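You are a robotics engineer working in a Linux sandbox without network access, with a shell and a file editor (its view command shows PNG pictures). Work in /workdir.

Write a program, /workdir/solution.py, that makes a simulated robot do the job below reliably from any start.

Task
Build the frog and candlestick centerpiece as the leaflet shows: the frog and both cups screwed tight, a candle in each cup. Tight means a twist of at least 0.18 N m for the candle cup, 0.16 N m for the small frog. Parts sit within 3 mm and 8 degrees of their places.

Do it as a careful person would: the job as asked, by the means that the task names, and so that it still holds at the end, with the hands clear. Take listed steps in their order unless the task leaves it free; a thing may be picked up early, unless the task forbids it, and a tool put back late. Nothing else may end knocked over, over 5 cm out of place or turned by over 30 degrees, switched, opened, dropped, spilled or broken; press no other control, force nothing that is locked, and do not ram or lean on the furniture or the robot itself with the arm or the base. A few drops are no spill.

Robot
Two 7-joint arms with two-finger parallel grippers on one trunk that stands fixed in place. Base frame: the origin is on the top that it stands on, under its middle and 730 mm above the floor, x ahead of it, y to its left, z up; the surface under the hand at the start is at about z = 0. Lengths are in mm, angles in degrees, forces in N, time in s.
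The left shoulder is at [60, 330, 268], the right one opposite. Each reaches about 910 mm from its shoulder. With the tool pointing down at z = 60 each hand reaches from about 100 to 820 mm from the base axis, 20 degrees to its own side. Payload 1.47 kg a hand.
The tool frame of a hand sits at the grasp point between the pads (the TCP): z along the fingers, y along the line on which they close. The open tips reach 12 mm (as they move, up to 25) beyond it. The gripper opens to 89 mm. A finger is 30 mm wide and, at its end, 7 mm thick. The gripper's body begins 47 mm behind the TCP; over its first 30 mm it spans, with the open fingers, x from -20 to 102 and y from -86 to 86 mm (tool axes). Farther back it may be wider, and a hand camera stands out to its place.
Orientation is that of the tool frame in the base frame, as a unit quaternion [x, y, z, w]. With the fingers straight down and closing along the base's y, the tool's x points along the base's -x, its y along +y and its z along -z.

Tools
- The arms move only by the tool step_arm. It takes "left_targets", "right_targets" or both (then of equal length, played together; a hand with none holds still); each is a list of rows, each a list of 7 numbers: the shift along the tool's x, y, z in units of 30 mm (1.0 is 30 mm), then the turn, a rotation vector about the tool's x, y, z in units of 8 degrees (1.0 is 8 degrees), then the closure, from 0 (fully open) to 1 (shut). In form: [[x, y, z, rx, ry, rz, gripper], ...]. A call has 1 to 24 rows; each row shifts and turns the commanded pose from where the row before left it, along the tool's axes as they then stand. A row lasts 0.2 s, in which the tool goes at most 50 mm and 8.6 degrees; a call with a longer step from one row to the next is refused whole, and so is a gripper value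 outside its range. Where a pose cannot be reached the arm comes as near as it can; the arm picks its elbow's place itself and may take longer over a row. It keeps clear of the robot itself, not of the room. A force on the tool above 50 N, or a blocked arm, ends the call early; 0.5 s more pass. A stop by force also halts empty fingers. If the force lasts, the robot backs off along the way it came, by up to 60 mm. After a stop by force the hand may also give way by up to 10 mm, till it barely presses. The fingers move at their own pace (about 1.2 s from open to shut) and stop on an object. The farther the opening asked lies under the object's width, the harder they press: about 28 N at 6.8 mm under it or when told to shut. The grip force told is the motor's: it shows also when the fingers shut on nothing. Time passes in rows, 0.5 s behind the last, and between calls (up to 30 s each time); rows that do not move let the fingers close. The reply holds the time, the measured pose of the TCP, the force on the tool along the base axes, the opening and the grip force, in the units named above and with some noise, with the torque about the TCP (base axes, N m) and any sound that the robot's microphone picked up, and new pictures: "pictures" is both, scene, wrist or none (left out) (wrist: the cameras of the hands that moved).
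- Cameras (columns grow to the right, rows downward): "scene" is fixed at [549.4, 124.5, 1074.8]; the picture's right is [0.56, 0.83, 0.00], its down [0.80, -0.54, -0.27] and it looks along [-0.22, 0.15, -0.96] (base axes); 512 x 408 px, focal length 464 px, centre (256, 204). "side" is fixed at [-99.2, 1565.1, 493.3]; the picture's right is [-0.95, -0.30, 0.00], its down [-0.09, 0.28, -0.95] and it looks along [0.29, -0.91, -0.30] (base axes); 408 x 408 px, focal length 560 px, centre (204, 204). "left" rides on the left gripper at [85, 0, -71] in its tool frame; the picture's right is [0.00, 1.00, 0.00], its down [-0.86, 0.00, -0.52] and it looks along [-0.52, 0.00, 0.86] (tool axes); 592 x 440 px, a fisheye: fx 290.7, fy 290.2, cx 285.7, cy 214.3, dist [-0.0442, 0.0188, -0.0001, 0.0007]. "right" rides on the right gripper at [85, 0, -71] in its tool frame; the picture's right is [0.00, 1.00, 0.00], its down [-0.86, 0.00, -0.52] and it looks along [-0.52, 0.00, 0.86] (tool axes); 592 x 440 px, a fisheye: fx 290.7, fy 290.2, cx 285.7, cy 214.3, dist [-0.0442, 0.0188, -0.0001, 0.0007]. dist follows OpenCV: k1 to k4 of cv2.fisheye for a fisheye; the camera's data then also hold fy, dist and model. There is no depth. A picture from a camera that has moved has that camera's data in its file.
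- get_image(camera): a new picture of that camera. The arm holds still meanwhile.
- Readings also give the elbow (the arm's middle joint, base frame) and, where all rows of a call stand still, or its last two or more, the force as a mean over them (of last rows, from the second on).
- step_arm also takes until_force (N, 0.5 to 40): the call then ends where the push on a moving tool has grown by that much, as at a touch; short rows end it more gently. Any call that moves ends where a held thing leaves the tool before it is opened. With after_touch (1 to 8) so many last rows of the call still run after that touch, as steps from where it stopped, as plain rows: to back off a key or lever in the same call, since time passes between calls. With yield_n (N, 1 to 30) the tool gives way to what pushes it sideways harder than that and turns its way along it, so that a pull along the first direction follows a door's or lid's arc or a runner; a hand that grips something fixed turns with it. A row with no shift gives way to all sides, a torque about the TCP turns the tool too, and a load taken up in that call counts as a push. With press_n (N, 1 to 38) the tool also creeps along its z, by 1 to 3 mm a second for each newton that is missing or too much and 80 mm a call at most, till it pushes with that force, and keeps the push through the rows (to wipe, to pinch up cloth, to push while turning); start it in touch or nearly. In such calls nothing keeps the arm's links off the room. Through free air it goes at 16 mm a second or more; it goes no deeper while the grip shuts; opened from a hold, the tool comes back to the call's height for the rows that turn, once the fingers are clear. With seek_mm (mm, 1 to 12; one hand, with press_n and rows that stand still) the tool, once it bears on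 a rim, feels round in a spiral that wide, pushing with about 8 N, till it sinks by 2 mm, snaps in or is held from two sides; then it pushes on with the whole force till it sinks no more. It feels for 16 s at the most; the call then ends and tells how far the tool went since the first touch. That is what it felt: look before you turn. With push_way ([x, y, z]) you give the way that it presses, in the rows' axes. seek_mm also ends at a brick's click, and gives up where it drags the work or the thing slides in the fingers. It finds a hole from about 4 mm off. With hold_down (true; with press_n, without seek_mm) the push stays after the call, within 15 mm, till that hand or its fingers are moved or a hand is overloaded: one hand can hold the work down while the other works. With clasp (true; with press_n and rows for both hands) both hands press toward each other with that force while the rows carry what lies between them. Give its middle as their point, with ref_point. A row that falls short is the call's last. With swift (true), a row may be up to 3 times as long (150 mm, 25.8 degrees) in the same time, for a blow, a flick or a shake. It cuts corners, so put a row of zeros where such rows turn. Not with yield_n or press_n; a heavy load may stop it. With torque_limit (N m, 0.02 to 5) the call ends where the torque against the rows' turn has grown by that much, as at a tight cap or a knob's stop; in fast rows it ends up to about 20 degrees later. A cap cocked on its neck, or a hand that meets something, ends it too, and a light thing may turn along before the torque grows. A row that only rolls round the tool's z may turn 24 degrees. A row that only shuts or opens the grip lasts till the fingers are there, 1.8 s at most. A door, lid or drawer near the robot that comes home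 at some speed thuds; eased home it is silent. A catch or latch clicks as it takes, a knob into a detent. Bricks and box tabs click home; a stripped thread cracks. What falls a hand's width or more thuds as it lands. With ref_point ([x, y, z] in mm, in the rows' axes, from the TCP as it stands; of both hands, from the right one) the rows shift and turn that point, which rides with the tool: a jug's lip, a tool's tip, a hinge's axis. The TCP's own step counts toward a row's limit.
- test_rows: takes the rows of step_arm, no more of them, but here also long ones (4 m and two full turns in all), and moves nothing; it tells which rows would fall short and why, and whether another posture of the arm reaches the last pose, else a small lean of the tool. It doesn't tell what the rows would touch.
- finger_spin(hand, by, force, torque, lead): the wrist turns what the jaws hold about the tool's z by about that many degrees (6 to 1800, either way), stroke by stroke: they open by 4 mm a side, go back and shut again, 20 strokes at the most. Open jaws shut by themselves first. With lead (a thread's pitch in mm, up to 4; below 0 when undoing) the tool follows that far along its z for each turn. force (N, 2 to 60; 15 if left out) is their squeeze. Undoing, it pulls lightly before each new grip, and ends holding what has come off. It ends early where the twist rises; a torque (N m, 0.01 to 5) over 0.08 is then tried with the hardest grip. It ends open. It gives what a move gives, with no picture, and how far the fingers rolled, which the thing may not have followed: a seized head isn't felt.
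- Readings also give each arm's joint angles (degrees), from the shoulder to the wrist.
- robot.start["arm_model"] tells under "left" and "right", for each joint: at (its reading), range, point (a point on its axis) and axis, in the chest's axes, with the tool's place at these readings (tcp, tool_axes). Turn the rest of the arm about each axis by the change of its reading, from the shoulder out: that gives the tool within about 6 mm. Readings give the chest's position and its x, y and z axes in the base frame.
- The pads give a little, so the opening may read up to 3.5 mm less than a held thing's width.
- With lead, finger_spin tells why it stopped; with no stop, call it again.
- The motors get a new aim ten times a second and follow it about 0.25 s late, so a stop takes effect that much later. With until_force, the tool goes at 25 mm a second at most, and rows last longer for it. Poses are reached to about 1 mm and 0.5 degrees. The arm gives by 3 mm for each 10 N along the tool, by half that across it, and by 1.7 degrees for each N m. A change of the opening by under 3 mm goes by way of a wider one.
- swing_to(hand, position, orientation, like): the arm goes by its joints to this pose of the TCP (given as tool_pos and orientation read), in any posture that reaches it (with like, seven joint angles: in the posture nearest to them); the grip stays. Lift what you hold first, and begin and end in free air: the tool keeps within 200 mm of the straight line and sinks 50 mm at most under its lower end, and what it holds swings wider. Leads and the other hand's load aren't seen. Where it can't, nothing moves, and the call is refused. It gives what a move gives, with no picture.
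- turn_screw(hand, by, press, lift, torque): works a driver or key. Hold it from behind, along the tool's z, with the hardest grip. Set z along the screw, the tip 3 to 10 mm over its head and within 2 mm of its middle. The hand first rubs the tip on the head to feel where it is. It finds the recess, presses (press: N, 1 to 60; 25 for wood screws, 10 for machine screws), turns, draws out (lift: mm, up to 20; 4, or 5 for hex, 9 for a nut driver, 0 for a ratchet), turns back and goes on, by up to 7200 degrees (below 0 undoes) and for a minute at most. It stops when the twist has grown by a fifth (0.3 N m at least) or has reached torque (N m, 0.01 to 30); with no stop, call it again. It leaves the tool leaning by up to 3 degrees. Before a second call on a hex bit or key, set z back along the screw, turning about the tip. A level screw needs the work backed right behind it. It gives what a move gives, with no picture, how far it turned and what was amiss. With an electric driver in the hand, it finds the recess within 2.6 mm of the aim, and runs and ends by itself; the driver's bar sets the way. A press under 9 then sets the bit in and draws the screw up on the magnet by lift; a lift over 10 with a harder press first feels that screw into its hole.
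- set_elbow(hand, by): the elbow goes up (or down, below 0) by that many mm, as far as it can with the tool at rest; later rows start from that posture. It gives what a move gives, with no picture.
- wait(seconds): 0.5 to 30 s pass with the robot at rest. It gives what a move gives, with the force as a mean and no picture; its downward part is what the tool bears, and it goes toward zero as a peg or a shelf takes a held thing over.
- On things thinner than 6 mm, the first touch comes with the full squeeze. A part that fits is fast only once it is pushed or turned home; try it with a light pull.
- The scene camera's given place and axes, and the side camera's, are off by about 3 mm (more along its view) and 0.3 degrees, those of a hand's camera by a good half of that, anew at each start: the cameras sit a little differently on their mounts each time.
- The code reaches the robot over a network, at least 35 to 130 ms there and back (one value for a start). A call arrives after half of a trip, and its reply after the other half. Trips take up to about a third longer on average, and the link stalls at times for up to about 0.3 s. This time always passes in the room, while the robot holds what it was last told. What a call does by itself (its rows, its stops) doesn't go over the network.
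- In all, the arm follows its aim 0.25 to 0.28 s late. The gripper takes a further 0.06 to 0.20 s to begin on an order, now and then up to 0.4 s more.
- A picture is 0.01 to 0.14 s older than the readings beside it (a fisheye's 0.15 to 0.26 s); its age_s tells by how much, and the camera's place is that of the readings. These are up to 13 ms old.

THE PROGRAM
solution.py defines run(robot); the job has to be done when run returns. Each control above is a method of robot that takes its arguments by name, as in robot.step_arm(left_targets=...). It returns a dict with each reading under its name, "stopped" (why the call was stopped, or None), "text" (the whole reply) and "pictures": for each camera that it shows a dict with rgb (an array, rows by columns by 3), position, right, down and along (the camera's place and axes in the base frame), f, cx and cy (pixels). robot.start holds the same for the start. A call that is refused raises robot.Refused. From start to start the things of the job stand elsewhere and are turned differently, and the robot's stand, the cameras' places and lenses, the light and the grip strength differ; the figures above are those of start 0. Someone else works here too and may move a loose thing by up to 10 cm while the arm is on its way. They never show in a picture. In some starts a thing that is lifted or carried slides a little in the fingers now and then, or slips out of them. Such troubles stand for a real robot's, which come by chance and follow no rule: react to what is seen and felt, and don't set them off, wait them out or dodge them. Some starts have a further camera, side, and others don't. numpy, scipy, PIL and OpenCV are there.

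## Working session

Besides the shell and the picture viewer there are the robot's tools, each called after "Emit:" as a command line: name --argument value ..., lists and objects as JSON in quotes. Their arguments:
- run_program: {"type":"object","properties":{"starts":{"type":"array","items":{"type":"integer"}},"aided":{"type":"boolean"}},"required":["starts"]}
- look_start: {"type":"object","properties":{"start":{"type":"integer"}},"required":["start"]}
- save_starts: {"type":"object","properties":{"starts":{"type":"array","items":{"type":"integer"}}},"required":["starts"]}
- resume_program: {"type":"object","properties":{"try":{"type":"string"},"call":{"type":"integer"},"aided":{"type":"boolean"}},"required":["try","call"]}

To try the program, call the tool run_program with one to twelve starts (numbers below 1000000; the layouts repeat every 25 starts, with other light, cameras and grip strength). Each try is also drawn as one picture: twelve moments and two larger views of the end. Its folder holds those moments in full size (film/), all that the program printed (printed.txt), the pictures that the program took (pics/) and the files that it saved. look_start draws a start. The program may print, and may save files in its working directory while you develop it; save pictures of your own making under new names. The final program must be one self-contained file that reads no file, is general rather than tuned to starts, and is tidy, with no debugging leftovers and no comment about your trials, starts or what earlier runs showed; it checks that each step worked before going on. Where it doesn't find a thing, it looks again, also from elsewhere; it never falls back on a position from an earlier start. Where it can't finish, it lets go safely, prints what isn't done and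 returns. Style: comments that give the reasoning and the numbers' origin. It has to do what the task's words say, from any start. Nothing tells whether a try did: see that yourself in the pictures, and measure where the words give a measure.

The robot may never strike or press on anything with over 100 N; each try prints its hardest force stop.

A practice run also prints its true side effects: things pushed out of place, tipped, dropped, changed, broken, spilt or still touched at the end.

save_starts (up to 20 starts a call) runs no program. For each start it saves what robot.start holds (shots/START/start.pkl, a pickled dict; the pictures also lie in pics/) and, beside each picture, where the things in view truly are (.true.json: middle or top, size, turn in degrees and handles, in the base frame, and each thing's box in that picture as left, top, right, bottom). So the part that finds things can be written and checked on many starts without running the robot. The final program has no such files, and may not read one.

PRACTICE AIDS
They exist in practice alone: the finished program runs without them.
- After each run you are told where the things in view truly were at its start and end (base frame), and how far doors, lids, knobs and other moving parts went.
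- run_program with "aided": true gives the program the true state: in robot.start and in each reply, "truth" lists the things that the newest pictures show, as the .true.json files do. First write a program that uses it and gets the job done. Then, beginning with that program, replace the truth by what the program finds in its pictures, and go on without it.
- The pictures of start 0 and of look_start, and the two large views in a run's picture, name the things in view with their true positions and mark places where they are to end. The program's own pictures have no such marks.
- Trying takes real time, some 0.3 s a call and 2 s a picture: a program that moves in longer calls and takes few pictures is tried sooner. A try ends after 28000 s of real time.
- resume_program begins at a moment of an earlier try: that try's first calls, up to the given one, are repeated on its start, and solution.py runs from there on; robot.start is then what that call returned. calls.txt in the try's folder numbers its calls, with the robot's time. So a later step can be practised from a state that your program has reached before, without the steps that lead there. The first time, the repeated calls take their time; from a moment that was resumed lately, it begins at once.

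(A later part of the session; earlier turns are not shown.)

```bash
cd /workdir; cat src/p2_find.py
```

```text
# ------------------------------------------------------------------------------ finding things


FAIR_FIT = 0.45  # the right part in the right place scores 0.6 to 0.9, a bare patch under 0.3
GOOD_FIT = 0.8  # with its mark showing it scores up to 1.25, another part of its colour up to 0.75
SHOULDERS = {"left": np.array([60.0, 330.0, 0.0]), "right": np.array([60.0, -330.0, 0.0])}


class Part:
    """A loose part. foot is the middle of its underside and axis points from there to its top.
    place stays the same while the part isn't moved."""

    def __init__(self, name, foot, score=0.0, axis=UP):
        self.name, self.foot, self.score, self.axis = name, np.array(foot, float), score, axis
        self.place = self.foot.copy()

    @property
    def upright(self):
        return self.axis[2] > 0.999

    def middle(self):
        return self.foot + HEIGHT[self.name] / 2 * self.axis

    def points(self):
        return circles(KINDS[self.name].profile, self.foot, self.axis)

    def below(self, point):
        """The spot under this point, at the level that the part rests on."""
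        return np.array([*point[:2], self.points()[:, 2].min()])

    def girth(self):
        """The middle of its widest stretch, where a fallen part is gripped."""
        widest = [z for r, z in KINDS[self.name].profile if r > RADIUS[self.name] - 1.6]
        return self.foot + np.mean(widest) * self.axis

    def post(self):
        """Place, radius and height of an upright cylinder round the part."""
        points = self.points()
        return self.middle(), np.linalg.norm((points - self.middle())[:, :2], axis=1).max(), points[:, 2].max()


def on_table(point):
    """Within the arms' reach, and not on the feet of the camera pole (radius 50) or the arms (63)."""
    return (-80 < point[0] < 760 and abs(point[1]) < 1000 and apart(point, [0, 0]) > 62
            and all(apart(point, shoulder) > 72 for shoulder in SHOULDERS.values()))


def patches(view, colour, known=()):
    """Area and middle pixel of each patch of this colour, without what the known parts cover."""
    mask = (view.colour(colour) > 0.5) * view.usable
    for part in known:
        if in_view(view, part.name, part.foot, 0.01):
            view.paint(mask, part.name, part.foot, part.axis, 0)
    _, _, stats, middles = cv2.connectedComponentsWithStats(cv2.morphologyEx(mask, cv2.MORPH_OPEN, np.ones((3, 3))))
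    return [(area, middle) for area, middle in zip(stats[1:, cv2.CC_STAT_AREA], middles[1:]) if area >= 25]


def guesses(view, names):
    """(name, foot) for each patch of colour that has about the size of such a part."""
    for colour in {KINDS[name].colour for name in names}:
        for area, middle in patches(view, colour):
            for name in (name for name in names if KINDS[name].colour == colour):
                # The shaded side of a white part takes on the table's colour; its top stays white.
                foot = view.on_level(middle, HEIGHT[name] * (0.7 if colour == "white" else 0.5)) * [1, 1, 0]
                if not on_table(foot) or not in_view(view, name, foot, 0.5):
                    continue
                pixels = view.project(view.outline(name, foot)[0])
                ratio = area / cv2.contourArea(pixels.astype(np.float32))
                around = middle + 1.35 * (pixels - middle)
                if (0.15 if colour == "white" else 0.45) < ratio < 1.6 and view.colour("wood", around).mean() > 0.3:
                    yield name, foot


def in_view(view, name, foot, share=0.7):
    """Whether that much of the part shows, large enough and from more than 25 degrees above."""
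    sight = view.position - foot
    far = np.linalg.norm(sight)
    if far > 2.4 * view.lens["f"] or sight[2] < 0.42 * far:
        return False
    return view.sees(view.project(circles(KINDS[name].profile, foot, count=8))).mean() >= share


def colour_shares(view, name, foot, axis=UP):
    """How much of the part's colour there is inside its outline, and how much just outside."""
    pixels = view.project(view.outline(name, foot, axis)[0])
    middle = view.project(foot + HEIGHT[name] / 2 * axis)
    spokes = pixels - middle
    inside = np.concatenate([middle + share * spokes for share in (0.45, 0.65, 0.85)])
    outside = pixels + 0.1 * spokes + 2 * unit(spokes)
    return [view.colour(KINDS[name].colour, p[view.sees(p)]).sum() / max(view.sees(p).sum(), 1)
            for p in (inside, outside)]


def colour_fit(view, name, foot, axis=UP):
    filled, spilt = colour_shares(view, name, foot, axis)
    return (min(1, 1.6 * filled) if KINDS[name].colour == "white" else filled) - spilt


def nearest(views, name, foot, count):
    return sorted((view for view in views if in_view(view, name, foot)),
                  key=lambda view: np.linalg.norm(view.position - foot) / view.lens["f"])[:count]


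def fit_part(views, name, foot, span):
    """The upright part that best explains the nearest views; its score is 1 for a perfect fit."""
    views = nearest(views, name, foot, 6)
    if not views:
        return Part(name, foot)
    for span in (span, 2):
        step, shares = match([(view, *part_edges(view, name, foot)) for view in views], LEVEL_SHIFTS, [span] * 2)
        foot = foot + [*step, 0]
    scores = sorted(((share + colour_fit(view, name, foot)) / 2 for view, share in zip(views, shares)), reverse=True)
    # Some views are hidden by other things, so only the better ones count.
    return Part(name, foot, np.mean(scores[:max(2, len(scores) - 2)]))


def sight_parts(views, names):
    """Every place where one of these parts may stand, best first."""
    tried, parts = [], []
    for view in views:
        for name, foot in guesses(view, names):
            if all(name != other or apart(foot, at) > 8 for other, at in tried):
                parts.append(fit_part(views, name, foot, 16 if KINDS[name].colour == "white" else 10))
                tried += [(name, foot), (name, parts[-1].foot)]
    return sorted((part for part in parts if part.score > 0.3 and on_table(part.foot)),
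                  key=lambda part: -part.score)


def take_stock(sighted, names):
    """One part for each name, no two in one place, so that together they fit best. Some kinds look
    alike from afar (collar and stem, frog and ball); knowing how many there are tells them apart."""
    places, table = [], []
    for part in sorted(sighted, key=lambda part: -part.score):
        index = next((i for i, place in enumerate(places) if apart(place, part.foot) < 25), len(places))
        if index == len(places):
            places.append(part.foot)
            table.append({})
        table[index].setdefault(part.name, part)
    scores = np.array([[row[name].score if name in row else 0 for name in names] for row in table])
    pairs = zip(*linear_sum_assignment(scores.reshape(-1, len(names)), maximize=True))
    return [table[i][names[j]] for i, j in pairs if scores[i, j] > FAIR_FIT]


def mark_shows(view, name, foot, axis):
    """0 to 1: whether the end that faces the camera has its dark mark, a hole or a wick."""
    if name == "candle":
        at, radii, facing = foot + (HEIGHT[name] + 3) * axis, (0, 4), 1
    else:
        top = (view.position - foot) @ axis > HEIGHT[name] / 2 and name in BORE
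        at, hole = foot + top * HEIGHT[name] * axis, BORE[name] if top else ROD_RADIUS + 1
        radii, facing = (hole - 1.8, hole + 2), unit(view.position - at) @ (axis if top else -axis)
    shifts = 0.75 * np.mgrid[-2:3, -2:3].reshape(2, -1).T[:, None]
    inside, around = (view.sample(view.tones, view.project(circles([(radius, 0)], at, axis, 16)) + shifts)
                      for radius in radii)
    return ramp((around - inside)[..., 0].mean(1).max(), 0.1, 0.5) * (facing > 0.3)


def tilts(name):
    """The tilts at which a part can come to rest, with a small bonus for the likelier ones. Left to
    itself it rests where its centre of mass is lowest; it may also lean on something."""
    radii, heights = np.array(KINDS[name].profile).T
    levels = np.linspace(0, HEIGHT[name], 50)
    centre = np.average(levels, weights=np.interp(levels, heights, radii) ** 2)
    angles = np.radians(np.arange(-1, 182))[:, None]
    lift = (radii * np.abs(np.sin(angles)) - (heights - centre) * np.cos(angles)).max(1)
    stable = np.flatnonzero((lift[1:-1] < lift[:-2]) & (lift[1:-1] <= lift[2:]))
    stable = stable[stable <= 90] if name in TWO_WAY else stable
    leaning = [tilt for tilt in (20, 40, 60) if np.abs(stable - tilt).min() > 10 and name != "frog"]
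    return [(tilt, 0.05) for tilt in stable] + [(tilt, 0) for tilt in leaning]


def fit_fallen(views, name, pixel, floor):
    """The pose that best explains the views, for a part whose middle shows at about this pixel of
    the first one. Outline and colour score as in fit_part; the mark tells one end from the other."""
    parts = []
    for tilt, bonus in tilts(name):
        for azimuth in range(0, 360, 15) if tilt % 180 else [0]:
            axis = turn("z", azimuth) @ turn("y", tilt) @ UP
            height = HEIGHT[name] / 2 * axis[2] - circles(KINDS[name].profile, 0, axis)[:, 2].min()
            foot = views[0].on_level(pixel, floor + height) - HEIGHT[name] / 2 * axis
            for span in (12, 2):
                edges = [(view, *view.outline(name, foot, axis)) for view in views]
                step, shares = match(edges, LEVEL_SHIFTS, [span] * 2)
                foot = foot + [*step, 0]
            scores = [(share + colour_fit(view, name, foot, axis)) / 2 + 0.2 * mark_shows(view, name, foot, axis)
                      for view, share in zip(views, shares)]
            parts.append(Part(name, foot, np.mean(scores) + bonus * (1 + (tilt == 0)), axis))
    return max(parts, key=lambda part: part.score)


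class Calibration:
    """Works out how each wrist camera sits on its mount. A bore is a sharp dark spot at a known
    height; its rays from different poses meet only if the mount is right."""

    def __init__(self, hands):
        self.hands, self.places, self.sightings = hands, [], []

    def add(self, view, part):
        top = part.foot + HEIGHT[part.name] * UP
        sight = view.position - top
        if not (view.hand and part.name in THREADED and part.upright and np.linalg.norm(sight) < min(480, 1.7 * sight[2])
                and in_view(view, part.name, part.foot, 0.6) and view.sees(view.project(top))):
            return
        rough, _ = match([(view, *part_edges(view, part.name, part.foot))], LEVEL_SHIFTS, [8, 8])
        pixel = find_bore(view, part.name, part.foot + [*rough, 0])
        if pixel is not None:
            if not any(place is part.place for place in self.places):
                self.places.append(part.place)
            index = next(i for i, place in enumerate(self.places) if place is part.place)
            ray = view.axes @ view.rays(pixel)
            self.sightings.append((self.hands.index(view.hand), index, view.tcp, view.tool, ray, top[2]))

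    def solve(self):
        if not self.sightings:
            return
        side, index, tcp, tool, ray, height = map(np.array, zip(*self.sightings))
        first = np.array(self.places)[:, :2]
        # The data sheet's errors: about 1.5 mm across the view, twice that along it, 0.2 degrees.
        prior = np.zeros((6, 6))
        prior[:3, :3], prior[3:, 3:] = CAMERA_AXES / [[1.5], [1.5], [3.5]], np.eye(3) / 0.2

        def misfit(unknown):
            mounts, moves = unknown[:12].reshape(2, 6), unknown[12:].reshape(-1, 2)
            tops = np.column_stack([(first + moves)[index], height])
            local = np.einsum("ni,nij->nj", tops - tcp, tool) - CAMERA_AT - mounts[side, :3]
            seen = unit(np.einsum("ni,nij->nj", local, spin(mounts[:, 3:])[side])) @ CAMERA_AXES.T
            # A bore's middle is found to a quarter of a pixel, which is 0.001 rad.
            return np.concatenate([(seen - ray).ravel() / 0.001, (mounts @ prior.T).ravel(), moves.ravel() / 20])

        begin = np.concatenate([*(hand.mount for hand in self.hands), np.zeros(first.size)])
        solved = least_squares(misfit, begin, loss="soft_l1").x
        for hand, mount in zip(self.hands, solved[:12].reshape(2, 6)):
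            hand.mount = mount


# The table as a map with 4 mm cells, as far as the arms reach.
CELL = 4
GROUND = np.stack(np.meshgrid(np.arange(-148.0, 850, CELL), np.arange(-1100.0, 1100, CELL), 0, indexing="ij"), -1)[:, :, 0]


def table_map(views):
    """For each cell: whether any view saw bare wood there, and what share of them did (0.5: unseen)."""
    most, total, count = np.zeros((3, *GROUND.shape[:2]), np.float32)
    for view in views:
        pixels, sight = view.project(GROUND), view.position - GROUND
        far = np.linalg.norm(sight, axis=-1)
        seen = view.sees(pixels) & (far < 2.4 * view.lens["f"]) & (sight[..., 2] > 0.42 * far)
        wood = seen * view.sample(cv2.blur(view.colour("wood").astype(np.float32), (3, 3)), pixels)
        most, total, count = np.maximum(most, wood), total + wood, count + seen
    return [np.where(count > 0, wood, 0.5).astype(np.float32) for wood in (most, total / np.maximum(count, 1))]


class Base:
    """The three-rod base and what is on its rods. Its long axis, at yaw, points to the tall rod."""

    def __init__(self, middle, yaw, stacks):
        self.middle, self.yaw, self.stacks = np.array(middle, float), yaw, stacks

    def rod(self, rod, height):
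        return self.middle + RODS[rod][0] * heading(self.yaw) + height * UP

    def floor(self, point):
        """Height of what lies under this point: the block's top or the table."""
        local = (point - self.middle) @ turn("z", self.yaw)
        return BASE_SIZE[2] * (np.abs(local[:2]) < np.array(BASE_SIZE[:2]) / 2).all()

    def parts(self):
        return [Part(name, self.rod(rod, height)) for rod in RODS for name, height in self.layers(rod)]

    def layers(self, rod):
        """(name, height of its underside) for each part on a rod."""
        height = BASE_SIZE[2]
        for name in self.stacks[rod]:
            yield name, height - CUP_DEPTH * (name == "candle")
            height += HEIGHT[name]

    def stack_top(self, rod):
        return max([BASE_SIZE[2]] + [height + HEIGHT[name] for name, height in self.layers(rod)])

    def seat(self, rod):
        """Height at which the next part comes to rest."""
        return self.stack_top(rod) - CUP_DEPTH * (self.stacks[rod][-1:] == ["candle cup"])

    def top(self, rod):
        return max(RODS[rod][1], self.stack_top(rod))

    def block_edges(self, view):
        """A side of the block that faces the camera ends at the table, the others end on top.
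        Blur makes the dark block look 1 mm smaller all round."""
        points, ways = [], []
        for quarter in range(4):
            out, along = heading(self.yaw + 90 * quarter), heading(self.yaw + 90 * quarter + 90)
            depth, length = BASE_SIZE[quarter % 2] / 2 - 1, BASE_SIZE[1 - quarter % 2] / 2 - 5
            height = 0 if (view.position - self.middle) @ out > depth else BASE_SIZE[2]
            for at in np.linspace(-length, length, 16 + 12 * (quarter % 2)):
                points.append(self.middle + depth * out + at * along + height * UP)
                ways.append(along)
        return np.array(points), np.array(ways)

    def rod_edges(self, view, rod, lowest):
        points = self.rod(rod, np.arange(RODS[rod][1] - 2, lowest, -6)[:, None])
        side = ROD_RADIUS * unit(np.cross(UP, self.rod(rod, 0) - view.position))
        return np.concatenate([points + side, points - side]), np.tile(UP, (2 * len(points), 1))

    def models(self, view):
        """Two sets of edges for match: what shows of the block, and of the rods and their parts."""
        covered = np.zeros_like(view.usable)

        def showing(points, ways):
            free = view.sample(covered, view.project(points)) == 0
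            return points[free], ways[free]

        above = [self.rod_edges(view, rod, self.stack_top(rod) + 15) for rod in RODS]
        for part in sorted(self.parts(), key=lambda part: np.linalg.norm(part.foot - view.position)):
            if part.name != "frog":  # the only part that isn't round
                above.append(showing(*view.outline(part.name, part.foot, count=24)))
            view.paint(covered, part.name, part.foot, UP, 1)
        return [(view, *showing(*self.block_edges(view))), (view, *map(np.concatenate, zip(*above)))]

    def refit(self, views, span):
        """The base that fits these views best near this one, and how well. A shift along the block
        keeps its long sides in place, so the worse of the two sets of edges counts double."""
        base = self
        for span in (span, 1.5):
            middle = base.middle
            motions = LEVEL_SHIFTS + [lambda points: np.radians(np.cross(UP, points - middle))]
            step, shares = match([model for view in views for model in base.models(view)], motions, [span, span, span / 3])
            base = Base(middle + [*step[:2], 0], base.yaw + step[2], self.stacks)
        return base, (np.sort(shares.reshape(-1, 2)) @ [2 / 3, 1 / 3]).max()


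def find_patch(wood, size, yaws, open_back=False):
    """Middle and angle of the rectangle that best covers the map's wood and has wood round it."""
    cells, best = np.stack(np.mgrid[-66:67, -66:67], -1) * CELL, (0.55, None)
    for yaw in yaws:
        beyond = cells @ turn("z", yaw)[:2, :2]
        behind = open_back & (beyond[..., 0] > size[0] / 2)
        beyond = (np.abs(beyond) - np.array(size[:2]) / 2).max(-1)
        inside, round_it = beyond < 0, (beyond > 0) & (beyond < 24) & ~behind
        scores = cv2.filter2D(wood, -1, round_it / round_it.sum() - inside / inside.sum())
        if scores.max() > best[0]:
            best = scores.max(), (GROUND[np.unravel_index(scores.argmax(), scores.shape)], yaw)
    return best[1]


def find_base(views, stacks):
    patch = find_patch(table_map(views)[0], BASE_SIZE, range(0, 180, 3))
    if patch is None:
        return None
    near = sorted((view for view in views if view.hand), key=lambda view: apart(view.position, patch[0]))[:8]
    fits = [Base(patch[0], patch[1] + half, stacks).refit(near, 8) for half in (0, 180)]

    def tall_rod_shows(fit):
        """Only the tall rod fills the stretch between the short rod's tip and its own."""
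        return sum(match([(view, *fit[0].rod_edges(view, "tall", RODS["short"][1] + 6))], LEVEL_SHIFTS, [2, 2])[1][0] ** 4
                   for view in views)

    return max(fits, key=(lambda fit: fit[1]) if stacks["tall"] else tall_rod_shows)[0]
```

```bash
cd /workdir; cat src/p3_table.py src/p4_hand.py
```

```text
# ------------------------------------------------------------------------------ keeping clear

LEAFLET = (170, 420, 270)  # depth of its stand, width, height; the sheet leans back by 30 degrees


def hand_shape(opening):
    """The hand as balls (x, y, z, radius) in the tool frame, after the side camera's pictures."""
    tip, half = finger_tip(opening), opening / 2
    balls = [(85, 0, -82, 25), (62, 0, -105, 10), (45, 0, -125, 10),  # the camera and its arm
             (-38, 0, -115, 25), (-38, 0, -140, 25),  # the box opposite
             (0, 0, -170, 45), (0, 0, -210, 45), (0, 0, -255, 55)]  # the wrist
    for side in (-1, 1):
        balls += [(x, side * (half + 3.5 + back / 13), tip - 3.5 - back, 3.5 + back / 13)
                  for x in (-11.5, -4, 4, 11.5) for back in range(0, 45, 7)]
        balls += [(0, side * (half + out), tip - back, 12) for out, back in ((8, 55), (20, 65), (31, 76), (29, 90))]
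        balls += [(0, side * y, z, radius) for y, z, radius in ((10, -67, 20), (32, -67, 20), (22, -100, 32), (15, -135, 34))]
    return np.array(balls, float)


def outside(*gaps):
    """Distance from a box or cylinder, given the gaps along its axes; below 0 inside."""
    gaps = np.broadcast_arrays(*gaps)
    return np.linalg.norm(np.maximum(gaps, 0), axis=0) + np.minimum(np.max(gaps, axis=0), 0)


def cell_of(points):
    index = np.round((points[..., :2] - GROUND[0, 0, :2]) / CELL).astype(int)
    return tuple(np.clip(index[..., i], 0, GROUND.shape[i] - 1) for i in (0, 1))


def disc(radius):
    return cv2.getStructuringElement(cv2.MORPH_ELLIPSE, (2 * (radius // CELL) + 1,) * 2)


class Table:
    """What is known of the work top: the base, what is on its rods, loose parts and all else."""

    def __init__(self, views, base, parts):
        self.base, self.parts = base, parts
        wood = table_map(views)[1]
        self.leaflets, rest = [], np.where(GROUND[..., 0] > base.middle[0] + 70, wood, 1)
        while len(self.leaflets) < 4 and (patch := find_patch(rest, LEAFLET, range(-30, 31, 2), True)):
            self.leaflets.append(patch)
            rest[np.abs(GROUND[..., 1] - patch[0][1]) < 260] = 1
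        # What is left when the known things are taken off the map is another kit. Its board looks
        # like the table, but shows by its studs, which stand 55 mm apart and 20 mm from its edge.
        specks = (wood < 0.7) & (self.gaps(GROUND + 5 * UP, None) > 45)
        board = cv2.morphologyEx(specks.astype(np.uint8), cv2.MORPH_CLOSE, disc(32))
        self.clutter = cv2.dilate(cv2.morphologyEx(board, cv2.MORPH_OPEN, disc(40)), disc(24)) > 0
        self.bare = cv2.erode((wood > 0.8).astype(np.uint8), disc(36)) > 0

    def posts(self, ignore):
        """(place, radius, height) of every upright round thing but the one being worked on."""
        posts = [part.post() for part in self.parts if part is not ignore]
        for rod in (rod for rod in RODS if rod != ignore):
            at = self.base.rod(rod, 0)
            posts.append((at, ROD_RADIUS, RODS[rod][1]))
            posts += [(at, RADIUS[name], height + HEIGHT[name]) for name, height in self.base.layers(rod)]
        return posts

    def gaps(self, points, hand, ignore=None):
        """Distance from each point to the nearest thing."""
        x, y, z = np.moveaxis(points, -1, 0)
        posts = self.posts(ignore) + [([0, 0], 52, 80)]  # the camera pole's foot
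        for shoulder in SHOULDERS.values():
            posts += [(shoulder, 66, 20), (shoulder, 50, 330)]
        gaps = [outside(np.hypot(x - at[0], y - at[1]) - radius, z - top) for at, radius, top in posts]
        # The idle arm's shoulder bulges to one side or another; the pole has a bracket and leans back.
        gaps += [outside(np.hypot(x - at[0], y - at[1]) - 125, 160 - z)
                 for side, at in SHOULDERS.items() if hand and side != hand.side]
        gaps.append(outside(np.abs(x + 15) - 95, np.abs(y) - 33, np.abs(z - 95) - 22))
        gaps.append(np.hypot(x + 0.24 * np.maximum(z - 110, 0), y) - 22)
        local = np.moveaxis((points - self.base.middle) @ turn("z", self.base.yaw), -1, 0)
        gaps.append(outside(np.abs(local[0]) - BASE_SIZE[0] / 2, np.abs(local[1]) - BASE_SIZE[1] / 2, z - BASE_SIZE[2]))
        for middle, yaw in self.leaflets:
            back, across, _ = np.moveaxis((points - middle) @ turn("z", yaw), -1, 0)
            sheet = 0.5 * z - 0.866 * (back + LEAFLET[0] / 2)
            gaps.append(outside(sheet, np.abs(across) - LEAFLET[1] / 2, z - LEAFLET[2]))
        if self.leaflets:  # the stands back on to the wall and its sill
            gaps.append(max(middle[0] for middle, _ in self.leaflets) + LEAFLET[0] / 2 - x + 40 * ramp(z, 230, 200))
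        return np.min(gaps, axis=0)

    def clearance(self, hand, positions, axes, shape, ignore=None):
        """For each pose, the hand's least gap to anything. Coming down on clutter counts as a
        narrow gap only, since its outline is a guess."""
        balls = positions[..., None, :] + shape[:, :3] @ np.swapaxes(axes, -1, -2)
        over_table = np.where(shape[:, 2] < -45, balls[..., 2], np.inf)  # only fingers may come down to it
        least = (np.minimum(self.gaps(balls, hand, ignore), over_table) - shape[:, 3]).min(-1)
        cluttered = (self.clutter[cell_of(balls)] & (balls[..., 2] - shape[:, 3] < 35)).mean(-1)
        return np.minimum(least, 15) - 12 * cluttered

    def free_spots(self, near):
        """Bare places with room all round to set a part down, nearest first."""
        spots = GROUND[::5, ::5][(self.bare & ~self.clutter)[::5, ::5]]
        room = self.gaps(spots + 5 * UP, None)
        return spots[np.argsort(np.linalg.norm(spots - near, axis=1) / 15 - np.minimum(room, 75))]

    def unclaimed(self, part, ignore=None):
        """Whether a sighting lies clear of all the things that are known already."""
        return self.gaps(part.below(part.middle()) + 5 * UP, None, ignore) > 4

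    def find_stray(self, views, name, near):
        """The best sighting of a part that is not on the list, however it lies; nearest first."""
        colour, half, leads = KINDS[name].colour, min(RADIUS[name], HEIGHT[name] / 2), []
        for view in views:
            for area, pixel in patches(view, colour, self.parts + self.base.parts()):
                floor = self.base.floor(view.on_level(pixel, BASE_SIZE[2] + half))
                spot = view.on_level(pixel, floor + half) - half * UP
                area *= (np.linalg.norm(spot - view.position) / view.lens["f"]) ** 2  # now in square mm
                if (on_table(spot) and in_view(view, name, spot) and area > 0.3 * RADIUS[name] * HEIGHT[name]
                        and self.unclaimed(Part(name, spot))):
                    leads.append((spot, view, pixel))
        best, tried = Part(name, near), []
        for spot, view, pixel in sorted(leads, key=lambda lead: apart(lead[0], near)):
            if best.score < GOOD_FIT and all(apart(spot, at) > 12 for at in tried):
                others = nearest([other for other in views if other is not view], name, spot, 2)
                part = fit_fallen([view, *others], name, pixel, spot[2])
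                # Many things fit a single view or lie among the clutter; the frog fits only roughly.
                part.score += 0.1 * (name == "frog") - 0.1 * (not others) - 0.1 * self.clutter[cell_of(spot)]
                best = part if part.score > best.score and self.unclaimed(part) else best
                tried += [spot, part.middle()]
        return best


# ------------------------------------------------------------------------------------- the arms

MOST_TWIST = 130  # the last joint ends at 175, and the elbow's swing adds up to 40 to it


class Setback(Exception):
    """A move did not go as planned; the step is begun afresh."""


def tool_axes(yaw, lean=0.0):
    """The tool's axes with its camera toward yaw; a lean tips the wrist that way too."""
    return turn("z", yaw + 180) @ turn("y", -lean) @ DOWN


def up_at(lean):
    """The upward direction in the frame of a tool with this lean."""
    return tool_axes(0, lean).T @ UP


def wide(name):
    """An opening with 7 mm to spare on each side; the frog's head juts out by 6 mm more."""
    return 2 * (RADIUS[name] + 7 + 6 * (name == "frog"))


def blend(start, end, stride):
    """Poses along a straight move, at most stride mm and 8 degrees apart."""
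    rotation = spin_of(start[1].T @ end[1])
    count = max(1, int(np.ceil(max(np.linalg.norm(end[0] - start[0]) / stride, np.linalg.norm(rotation) / 8.01))))
    return [(start[0] + share * (end[0] - start[0]), start[1] @ spin(share * rotation))
            for share in np.arange(1, count + 1) / count]


class Hand:
    """One arm. aim is its commanded pose, from which the rows of the next call count."""

    def __init__(self, robot, side):
        self.robot, self.side, self.shoulder = robot, side, SHOULDERS[side]
        self.outward = np.sign(self.shoulder[1])
        self.mount, self.load, self.grip = np.zeros(6), None, 0
        self.read(robot.start, resync=True)
        self.closure = 1 - min(self.opening / 89, 1)

    def read(self, reply, resync):
        self.position, self.force = (np.array(reply[f"{self.side}_{key}"]) for key in ("tool_pos", "ft_force"))
        self.twist = self.outward * reply[f"{self.side}_joint angles"][6]  # the arms are mirror images
        self.axes = Rotation.from_quat(reply[f"{self.side}_orientation"]).as_matrix()
        self.opening = reply[f"{self.side}_opening"]
        self.stopped = reply["stopped"] or ("out of reach" if "out of reach" in reply["text"] else None)
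        if resync or self.stopped:
            self.aim = self.position, self.axes

    def rows(self, poses):
        return [[*(axes.T @ (position - start) / 30).tolist(), *(spin_of(axes.T @ turned) / 8).tolist(), self.closure]
                for (start, axes), (position, turned) in zip([self.aim, *poses], poses)]

    def follow(self, poses, **options):
        """Moves through the poses. True if a touch, or anything else, ended the move early."""
        poses = blend(self.aim, poses[0], 46) + poses[1:]
        for first in range(0, len(poses), 24):
            some = poses[first:first + 24]
            reply = self.robot.step_arm(**{f"{self.side}_targets": self.rows(some)}, pictures="none", **options)
            self.aim = some[-1]
            # After these, as after a stop, the arm takes its measured pose for the commanded one.
            self.read(reply, resync="press_n" in options or "yield_n" in options)
            if self.stopped:
                return True
        return False

    def go(self, position, axes=None, stride=45, rest=0, **options):
        end = position, self.aim[1] if axes is None else axes
        return self.follow(blend(self.aim, end, stride) + [end] * rest, **options)

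    def rise(self, height):
        """Straight up to at least this height, with the fingers down."""
        position, axes = self.aim
        if position[2] < height - 5 or axes[2, 2] > -np.cos(np.radians(2)):
            self.go(position + max(height - position[2], 0) * UP, tool_axes(bearing(axes[:, 0])))

    def settle(self, position, axes, within=0.4, **options):
        """A move ends up to 4 mm off; a few small corrections bring that under half a millimetre."""
        for _ in range(4):
            error, twist = self.position - position, spin_of(axes.T @ self.axes)
            if np.abs(error).max() < within and np.abs(twist).max() < 0.6:
                break
            self.aim = position + 0.7 * error, axes @ spin(0.7 * twist)
            if self.go(position, axes, **options):
                return True
        self.aim = position, axes
        return False

    def open_to(self, opening):
        self.closure = float(np.clip(1 - opening / 89, 0, 1))

    def fingers(self, opening):
        self.open_to(opening)
        self.follow([self.aim])

    def squeeze(self):
        self.fingers(0)
        self.grip = self.opening

    def let_go(self):
        self.fingers(max(wide(self.load.name), self.opening))
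        self.load = None

    def holds(self):
        """Whether the load is still gripped where it was, or near enough for the same width."""
        return self.opening > self.grip - 4

    def underside(self):
        return (self.position + self.axes @ self.load.foot)[2]

    def look(self):
        return View(self.robot.get_image(camera=self.side)["pictures"][self.side], self)

    def round_shoulder(self, azimuth, radius, height, twist):
        """A pose with the fingers down; twist 0 has the camera facing away from the shoulder."""
        return self.shoulder + radius * heading(azimuth) + height * UP, tool_axes(azimuth + twist)

    def polar(self, pose):
        azimuth = bearing(pose[0] - self.shoulder)
        return np.array([azimuth, apart(pose[0], self.shoulder), pose[0][2], wrap(bearing(pose[1][:, 0]) - azimuth)])

    def arc(self, end, pace=1.0):
        """Poses round the shoulder to an upright pose, so that the wrist never passes close to it
        and the last joint turns the way that it can. A pace over 1 turns the wrist late."""
        first, last = self.polar(self.aim), self.polar(end)
        first[3] = self.twist + wrap(first[3] - self.twist)
        shares = np.linspace(0, 1, 200)[:, None]
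        path = first + np.column_stack([shares, shares, shares, shares ** pace]) * (last - first)
        places = self.shoulder + path[:, 1:2] * heading(path[:, 0]) + path[:, 2:3] * UP
        places[:, 0] = np.minimum(places[:, 0], max(self.aim[0][0], end[0][0], 450))  # short of the leaflets
        yaws = path[:, 0] + path[:, 3]
        effort = np.cumsum([0, *np.maximum(np.linalg.norm(np.diff(places, axis=0), axis=1) / 45, np.abs(np.diff(yaws)) / 7.5)])
        marks = np.linspace(0, effort[-1], int(effort[-1]) + 2)[1:]
        return [(np.array([np.interp(mark, effort, column) for column in places.T]), tool_axes(np.interp(mark, effort, yaws)))
                for mark in marks]

    def gates(self, hovers, height):
        """Places at carrying height near these ones, that the arm can swing through freely: within
        its reach, short of the wall's sill, and ahead of the camera pole."""
        out = (hovers - self.shoulder) * [1, 1, 0]
        farthest = 70 + np.sqrt(650 ** 2 - (height + 12) ** 2)
        gates = self.shoulder + np.clip(np.linalg.norm(out, axis=1, keepdims=True), 240, farthest) * unit(out)
        gates[:, 0] = np.clip(gates[:, 0], np.where(np.abs(gates[:, 1]) < 200, 130, -np.inf), 560)
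        return gates + np.maximum(hovers[:, 2:], height) * UP

    def reaches(self, positions, axes):
        """By test_rows, the wrist (280 mm behind the TCP) must stay 205 mm from the shoulder's axis,
        and the joint before it (76 mm inboard) within 650 mm of the shoulder."""
        wrist = positions - 280 * axes[..., 2] - self.shoulder
        radius = np.hypot(wrist[..., 0], wrist[..., 1])
        return (radius > 205) & (np.hypot(radius - 76, wrist[..., 2] - 268) < 650) & (wrist[..., 0] > -0.45 * radius)

    def can_follow(self, poses):
        return "every row" in self.robot.test_rows(**{f"{self.side}_targets": self.rows(poses)})["text"]
```

```bash
cd /workdir; sed -n 1,300p src/p5_job.py
```

```text
# -------------------------------------------------------------------------------------- the job

# A held part: the middle of its underside in the tool frame, and the lean that sets it upright.
# A rough one isn't held exactly enough for a rod; it has to be stood on the table first.
Load = namedtuple("Load", "name foot lean rough", defaults=[False])
# How a hand gets to its work: gate is a pose at carrying height, hover is where it takes a look.
Way = namedtuple("Way", "score hand gate hover goal load")

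TIGHT = {"frog": 0.16, "candle cup": 0.18}  # N m, from the task
LIGHT_TOUCH = 3  # seven times the force reading's noise
MOST_LEAN = (-65, 50)  # beyond these, the hand's body or its camera meets the table
TWISTS = range(-MOST_TWIST, MOST_TWIST + 1, 10)


class GiveUp(Exception):
    """The job can't be finished."""


def grasp(name, lean):
    """How a part sits in the fingers when it is taken off the table at this lean. A leaning finger
    is lowest at one corner (15 mm from its middle), so the part is taken 6 mm inside that corner."""
    kind = KINDS[name]
    pad = np.array([9 * np.sign(lean), 0, finger_tip(kind.width)])
    height = kind.reach + 6 * abs(np.sin(np.radians(lean)))
    return Load(name, pad - height * up_at(lean), lean)


def grasp_fallen(part, lean):
    """The same for a fallen part, whose foot is the spot under its girth. That goes 10 mm inside
    the finger tips, or as near to there as the table lets their lower corner come."""
    girth, tip = part.girth(), finger_tip(2 * RADIUS[part.name])
    foot = [0, 0, tip - 10] - (girth - part.below(girth))[2] * up_at(lean)
    corner_height = ([15 * np.sign(lean), 0, tip] - foot) @ up_at(lean)
    return Load(part.name, foot + min(corner_height - 1.5, 0) * up_at(lean), lean)


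def righted(part, position, axes):
    """The load that a fallen part makes in a hand at this pose, and by how much it will be short
    of standing when it is let go (3 mm of height count as a degree). The hand can't turn a part
    right over: a flat one topples the rest of the way, a long one takes a second round."""
    axis = unit(part.axis @ axes * [1, 0, 1])  # the jaws set it square to themselves
    girth = (part.girth() - position) @ axes * [1, 0, 1]
    points = circles(KINDS[part.name].profile, girth - np.linalg.norm(part.girth() - part.foot) * axis, axis)
    wanted = np.degrees(np.arctan2(-axis[0], -axis[2]))
    lean = np.clip(wanted, *MOST_LEAN)
    up, shape = up_at(lean), hand_shape(2 * RADIUS[part.name])
    underside = (points @ up).min()
    lowest = min(underside, (shape[:, :3] @ up - shape[:, 3] - 5 * (shape[:, 2] < -45)).min())
    load = Load(part.name, girth + (lowest - girth @ up) * up, lean, rough=True)
    return load, abs(wanted - lean) + (underside - lowest) / 3


def likeness(way, other):
    """1 for the same way, falling to 0 for one that is turned by 60 degrees or goes elsewhere."""
    if way.hand is not other.hand or apart(way.goal[0], other.goal[0]) > 40:
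        return 0
    return ramp(np.linalg.norm(spin_of(way.goal[1].T @ other.goal[1])), 60, 0)


class Job:
    def __init__(self, robot):
        self.robot, self.hands = robot, [Hand(robot, side) for side in SHOULDERS]
        self.calibration, self.table, self.busy = Calibration(self.hands), None, None
        self.tried = []  # the ways taken in this step
        self.last_seen = None  # where to begin the search for a part that is missing
        self.searched = []  # the pictures of the last such search
        self.base_lost = self.base_searched = False

    # ---- getting about

    def carrying_height(self, load=None):
        """30 mm between the tallest thing and the finger tips, or the rim of a tilted load."""
        tallest = max(self.table.base.top(rod) for rod in RODS) if self.table else 0
        return max(270, tallest + 30 + (max(load.foot[2], 25) + 12 if load else 25))

    def holder(self):
        return next((hand for hand in self.hands if hand.load), None)

    def park(self, hand):
        self.travel(hand, hand.round_shoulder(90 * hand.outward, 380, 340, np.clip(hand.twist, -90, 90)))

    def call_up(self, hand):
        """One arm works at a time; the other waits out at its side."""
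        if self.busy not in (None, hand):
            self.park(self.busy)
        self.busy = hand

    def roomiest_arc(self, hand, gate):
        arcs = [hand.arc(gate, pace) for pace in (1, 0.5, 2, 0.25, 4)]
        if self.table is None:
            return arcs[0]
        shape = hand_shape(hand.opening)
        return max(arcs, key=lambda arc: self.table.clearance(hand, *map(np.array, zip(*arc)), shape).min())

    def travel(self, hand, gate, rest=0):
        hand.rise(self.carrying_height(hand.load))
        if hand.follow(self.roomiest_arc(hand, gate) + [gate] * rest):
            setback = Setback(hand.stopped)
            self.last_seen = hand.position
            if hand.position[0] < 200:  # the robot's own parts all stand behind the hand
                hand.go(hand.position + [70, 0, 0])
            raise setback

    def ways(self, hand, load, target, back, ignore, twists=TWISTS):
        """Every way for this hand to bring a load's foot to target, scored by the room it leaves.
        The last back mm run along the fingers toward a loose part, otherwise straight down."""
        azimuth, twists = bearing(target - hand.shoulder), np.array(twists)
        axes = np.array([tool_axes(azimuth + twist, load.lean) for twist in twists]).reshape(-1, 3, 3)
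        goals = target - axes @ load.foot
        hovers = goals + back * (-axes[..., 2] if isinstance(ignore, Part) else UP)
        usable = hand.reaches(goals, axes) & hand.reaches(hovers, axes)
        if not usable.any():
            return []
        twists, axes, goals, hovers = twists[usable], axes[usable], goals[usable], hovers[usable]
        gates = hand.gates(hovers, self.carrying_height(load))
        stations = [(gates + share * (hovers - gates),
                     np.array([tool_axes(azimuth + twist, share * load.lean) for twist in twists]))
                    for share in (0, 0.25, 0.5, 0.75)]
        stations += [(hovers + share * (goals - hovers), axes) for share in (0, 0.4, 0.7, 1)]
        rim = circles([(RADIUS[load.name], 3)], load.foot, axes[0].T @ UP, 8)
        shape = np.vstack([hand_shape(wide(load.name)), np.column_stack([rim, np.full(8, -6)])])
        room = self.table.clearance(hand, *map(np.array, zip(*stations)), shape, ignore).min(0)
        scores = room + np.minimum(room - 3, 0) * 3 - np.abs(twists) / 60 - min(abs(load.lean), 25) / 4
        return [Way(score, hand, (gate, tool_axes(azimuth + twist)), (hover, turned), (goal, turned), load)
                for score, twist, gate, hover, goal, turned in zip(scores, twists, gates, hovers, goals, axes)]

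    def choose(self, ways):
        """The best way that the arm can really follow; what has failed once counts for less."""
        ways = [way for way in ways if way.score > -20]
        for way in sorted(ways, key=lambda way: 4 * sum(likeness(way, old) for old in self.tried) - way.score)[:40]:
            self.call_up(way.hand)
            if way.hand.can_follow(self.roomiest_arc(way.hand, way.gate)[::-3][::-1] + [way.hover, way.goal]):
                self.tried.append(way)
                return way
        raise Setback("no way there")

    @contextmanager
    def visit(self, ways):
        """Brings a hand to the hover pose of the best way and, come what may, back out again."""
        way = self.choose(ways)
        hand = way.hand
        if hand.load is None:
            hand.open_to(wide(way.load.name))
        self.travel(hand, way.gate)
        try:
            if hand.go(*way.hover, rest=2, **({"until_force": 2 * LIGHT_TOUCH} if way.score < 3 else {})):
                raise Setback(hand.stopped)
            yield way
        finally:
            self.last_seen = hand.position
            self.back_off(way)
            hand.go(way.gate[0], tool_axes(bearing(hand.aim[1][:, 0])))

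    def back_off(self, way, rest=0):
        """Back to the hover pose's level, parallel to the way in."""
        hand, out = way.hand, unit(way.hover[0] - way.goal[0])
        to_go = (way.hover[0] - hand.aim[0]) @ out
        if to_go > 2:
            hand.go(hand.aim[0] + to_go * out, stride=20, rest=rest)

    # ---- looking

    def sweep(self):
        """Pictures of the whole table: each hand swings out and back with its camera turned to
        one side and then to the other, so that every spot is seen from several directions."""
        views = []
        for hand in self.hands:
            self.call_up(hand)
            twist, azimuths = 90 * np.sign(hand.twist or 1), [90, 55, 20, -15, -50]
            if hand.load is None:
                hand.open_to(89)
            for azimuth, turned in ([(azimuth, twist) for azimuth in azimuths] + [(-50, 0)]
                                    + [(azimuth, -twist) for azimuth in azimuths[::-1]]):
                height = self.carrying_height(hand.load) + 20
                self.travel(hand, hand.round_shoulder(azimuth * hand.outward, 380, height, turned), rest=2)
                views.append(hand.look())
        return views

    def survey(self):
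        for hand in self.hands:
            hand.rise(340)
        for hand in sorted(self.hands, key=lambda hand: -hand.outward * hand.polar(hand.aim)[0]):
            self.park(hand)
        names = [name for name, _ in STEPS]
        views = [View(self.robot.get_image(camera="scene")["pictures"]["scene"])] + self.sweep()
        sighted = sight_parts(views, set(names))
        for part in take_stock(sighted, names):
            for view in views:
                self.calibration.add(view, part)
        self.calibration.solve()
        for view in views[1:]:
            view.remount(view.hand.mount)
        base = find_base(views, {rod: [] for rod in RODS}) or find_base(self.sweep(), {rod: [] for rod in RODS})
        if base is None:
            raise GiveUp("the base was not found")
        parts = take_stock([fit_part(views, part.name, part.foot, 6) for part in sighted], names)
        self.table = Table(views, base, parts)

    def check_neighbours(self, view, target):
        """Someone may have moved a part near the hand's way. True if one is now elsewhere."""
        moved = False
        for index, part in enumerate(self.table.parts):
            if (part is not target and part.upright and apart(part.foot, view.tcp) < 200
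                    and in_view(view, part.name, part.foot, 0.9) and fit_part([view], part.name, part.foot, 5).score < 0.3):
                found = next((found for found in sight_parts([view], [part.name]) if self.table.unclaimed(found, part)), None)
                if found and found.score > 0.6 and 8 < apart(found.foot, part.foot) < 130:
                    self.table.parts[index], moved = found, True
        return moved

    def look_round(self, near):
        """Pictures of a place from three sides."""
        hand = min(self.hands, key=lambda hand: abs(apart(near, hand.shoulder) - 350))
        self.call_up(hand)
        if hand.load is None:
            hand.open_to(89)
        azimuth = np.clip(bearing(near - hand.shoulder) * hand.outward, -55, 100) * hand.outward
        radius = np.clip(apart(near, hand.shoulder) - 40, 280, 420)
        views, side = [], np.sign(hand.twist or 1)
        for twist in (100 * side, 0, -100 * side):
            self.travel(hand, hand.round_shoulder(azimuth, radius, self.carrying_height(hand.load), twist), rest=2)
            views.append(hand.look())
        return views

    def look_for(self, name):
        """Searches where the part was last seen, then everywhere. True if it is on the list again."""
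        self.searched = self.look_round(self.last_seen)
        part = self.table.find_stray(self.searched, name, self.last_seen)
        if part.score < GOOD_FIT:
            self.searched += self.sweep()
            part = self.table.find_stray(self.searched, name, self.last_seen)
        if found := part.score > GOOD_FIT - 0.1:
            self.table.parts.append(part)
        return found

    def track_base(self, view, least):
        """Screwing and feeling push the base about a little. False if it is gone."""
        base = self.table.base
        fits = [base.refit([view], 6)]
        if fits[0][1] < least + 0.1:
            fits += [Base(base.middle + along * heading(base.yaw), base.yaw + turned, base.stacks).refit([view], 6)
                     for along in (-12, 0, 12) for turned in range(-16, 17, 4)]
        fit, score = max(fits, key=lambda fit: fit[1])
        if score > least:
            self.table.base = fit
        return score > least

    def look_for_base(self):
        old = self.table.base
        views = self.look_round(old.middle)
        base = find_base(views, old.stacks) or find_base(views + self.sweep(), old.stacks)
        if base is None:
            raise GiveUp("the base was not found")
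        self.table.base, self.base_lost, self.base_searched = base, False, True

    def locate(self, view, part):
        """Corrects a standing part's place from a close picture. False if it doesn't stand there."""
        name, seen = part.name, fit_part([view], part.name, part.foot, 10)
        if name == "frog":  # its outline is only roughly that of a turned part
            part.foot = find_plinth(view, seen.foot)
            return seen.score > FAIR_FIT - 0.1
        # The outline alone would also fit a ball that has rolled, or a part on its head.
        pixel = find_bore(view, name, seen.foot) if name in THREADED else None
        if seen.score < FAIR_FIT or (pixel is None if name in THREADED else mark_shows(view, name, seen.foot, UP) < 0.5):
            return False
        if apart(seen.foot, part.foot) > 4:
            part.place = seen.foot.copy()
        part.foot = seen.foot if pixel is None else view.on_level(pixel, seen.foot[2] + HEIGHT[name]) - HEIGHT[name] * UP
        self.calibration.add(view, part)
        return True

    def locate_fallen(self, view, part):
        """The same for a fallen part; the close picture also shows best which end is which."""
        views = [view, *nearest(self.searched, part.name, part.foot, 2)]
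        seen = fit_fallen(views, part.name, view.project(part.middle()), part.below(part.foot)[2])
        part.foot, part.axis = seen.foot, seen.axis
        return self.still_there(view, part)

    def still_there(self, view, part):
        """In the hand's shade colours are unsure. 40 % or more of a part's edge shows, under 5 % without it."""
        self.calibration.add(view, part)
        edges = close_edges(view, part.name, part.foot) if part.upright else view.outline(part.name, part.foot, part.axis)
        return match([(view, *edges)], LEVEL_SHIFTS, [4, 4])[1][0] > 0.22

    def look_at_load(self, hand):
        """A picture with the load masked out. If the load has slid down in the fingers, its edges
        fit clearly better lower down, and it is taken to hang there from now on."""
        view, load = hand.look(), hand.load
        down = -up_at(load.lean)
        axis, fits = -view.tool @ down, []
        for drop in (0, *range(-12, 28, 4)):
            edges = close_edges(view, load.name, view.tcp + view.tool @ (load.foot + drop * down), axis)
            step, share = match([(view, *edges)], [shift(-axis), shift(view.tool[:, 1])], [2.2, 1.5])
            fits.append((share[0], drop + step[0]))
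        share, drop = max(fits)
        if share > max(fits[0][0] + 0.1, 0.35):
            hand.load = load._replace(foot=load.foot + drop * down)
        view.paint(view.usable, load.name, view.tcp + view.tool @ hand.load.foot, axis, 0)
        return view
```

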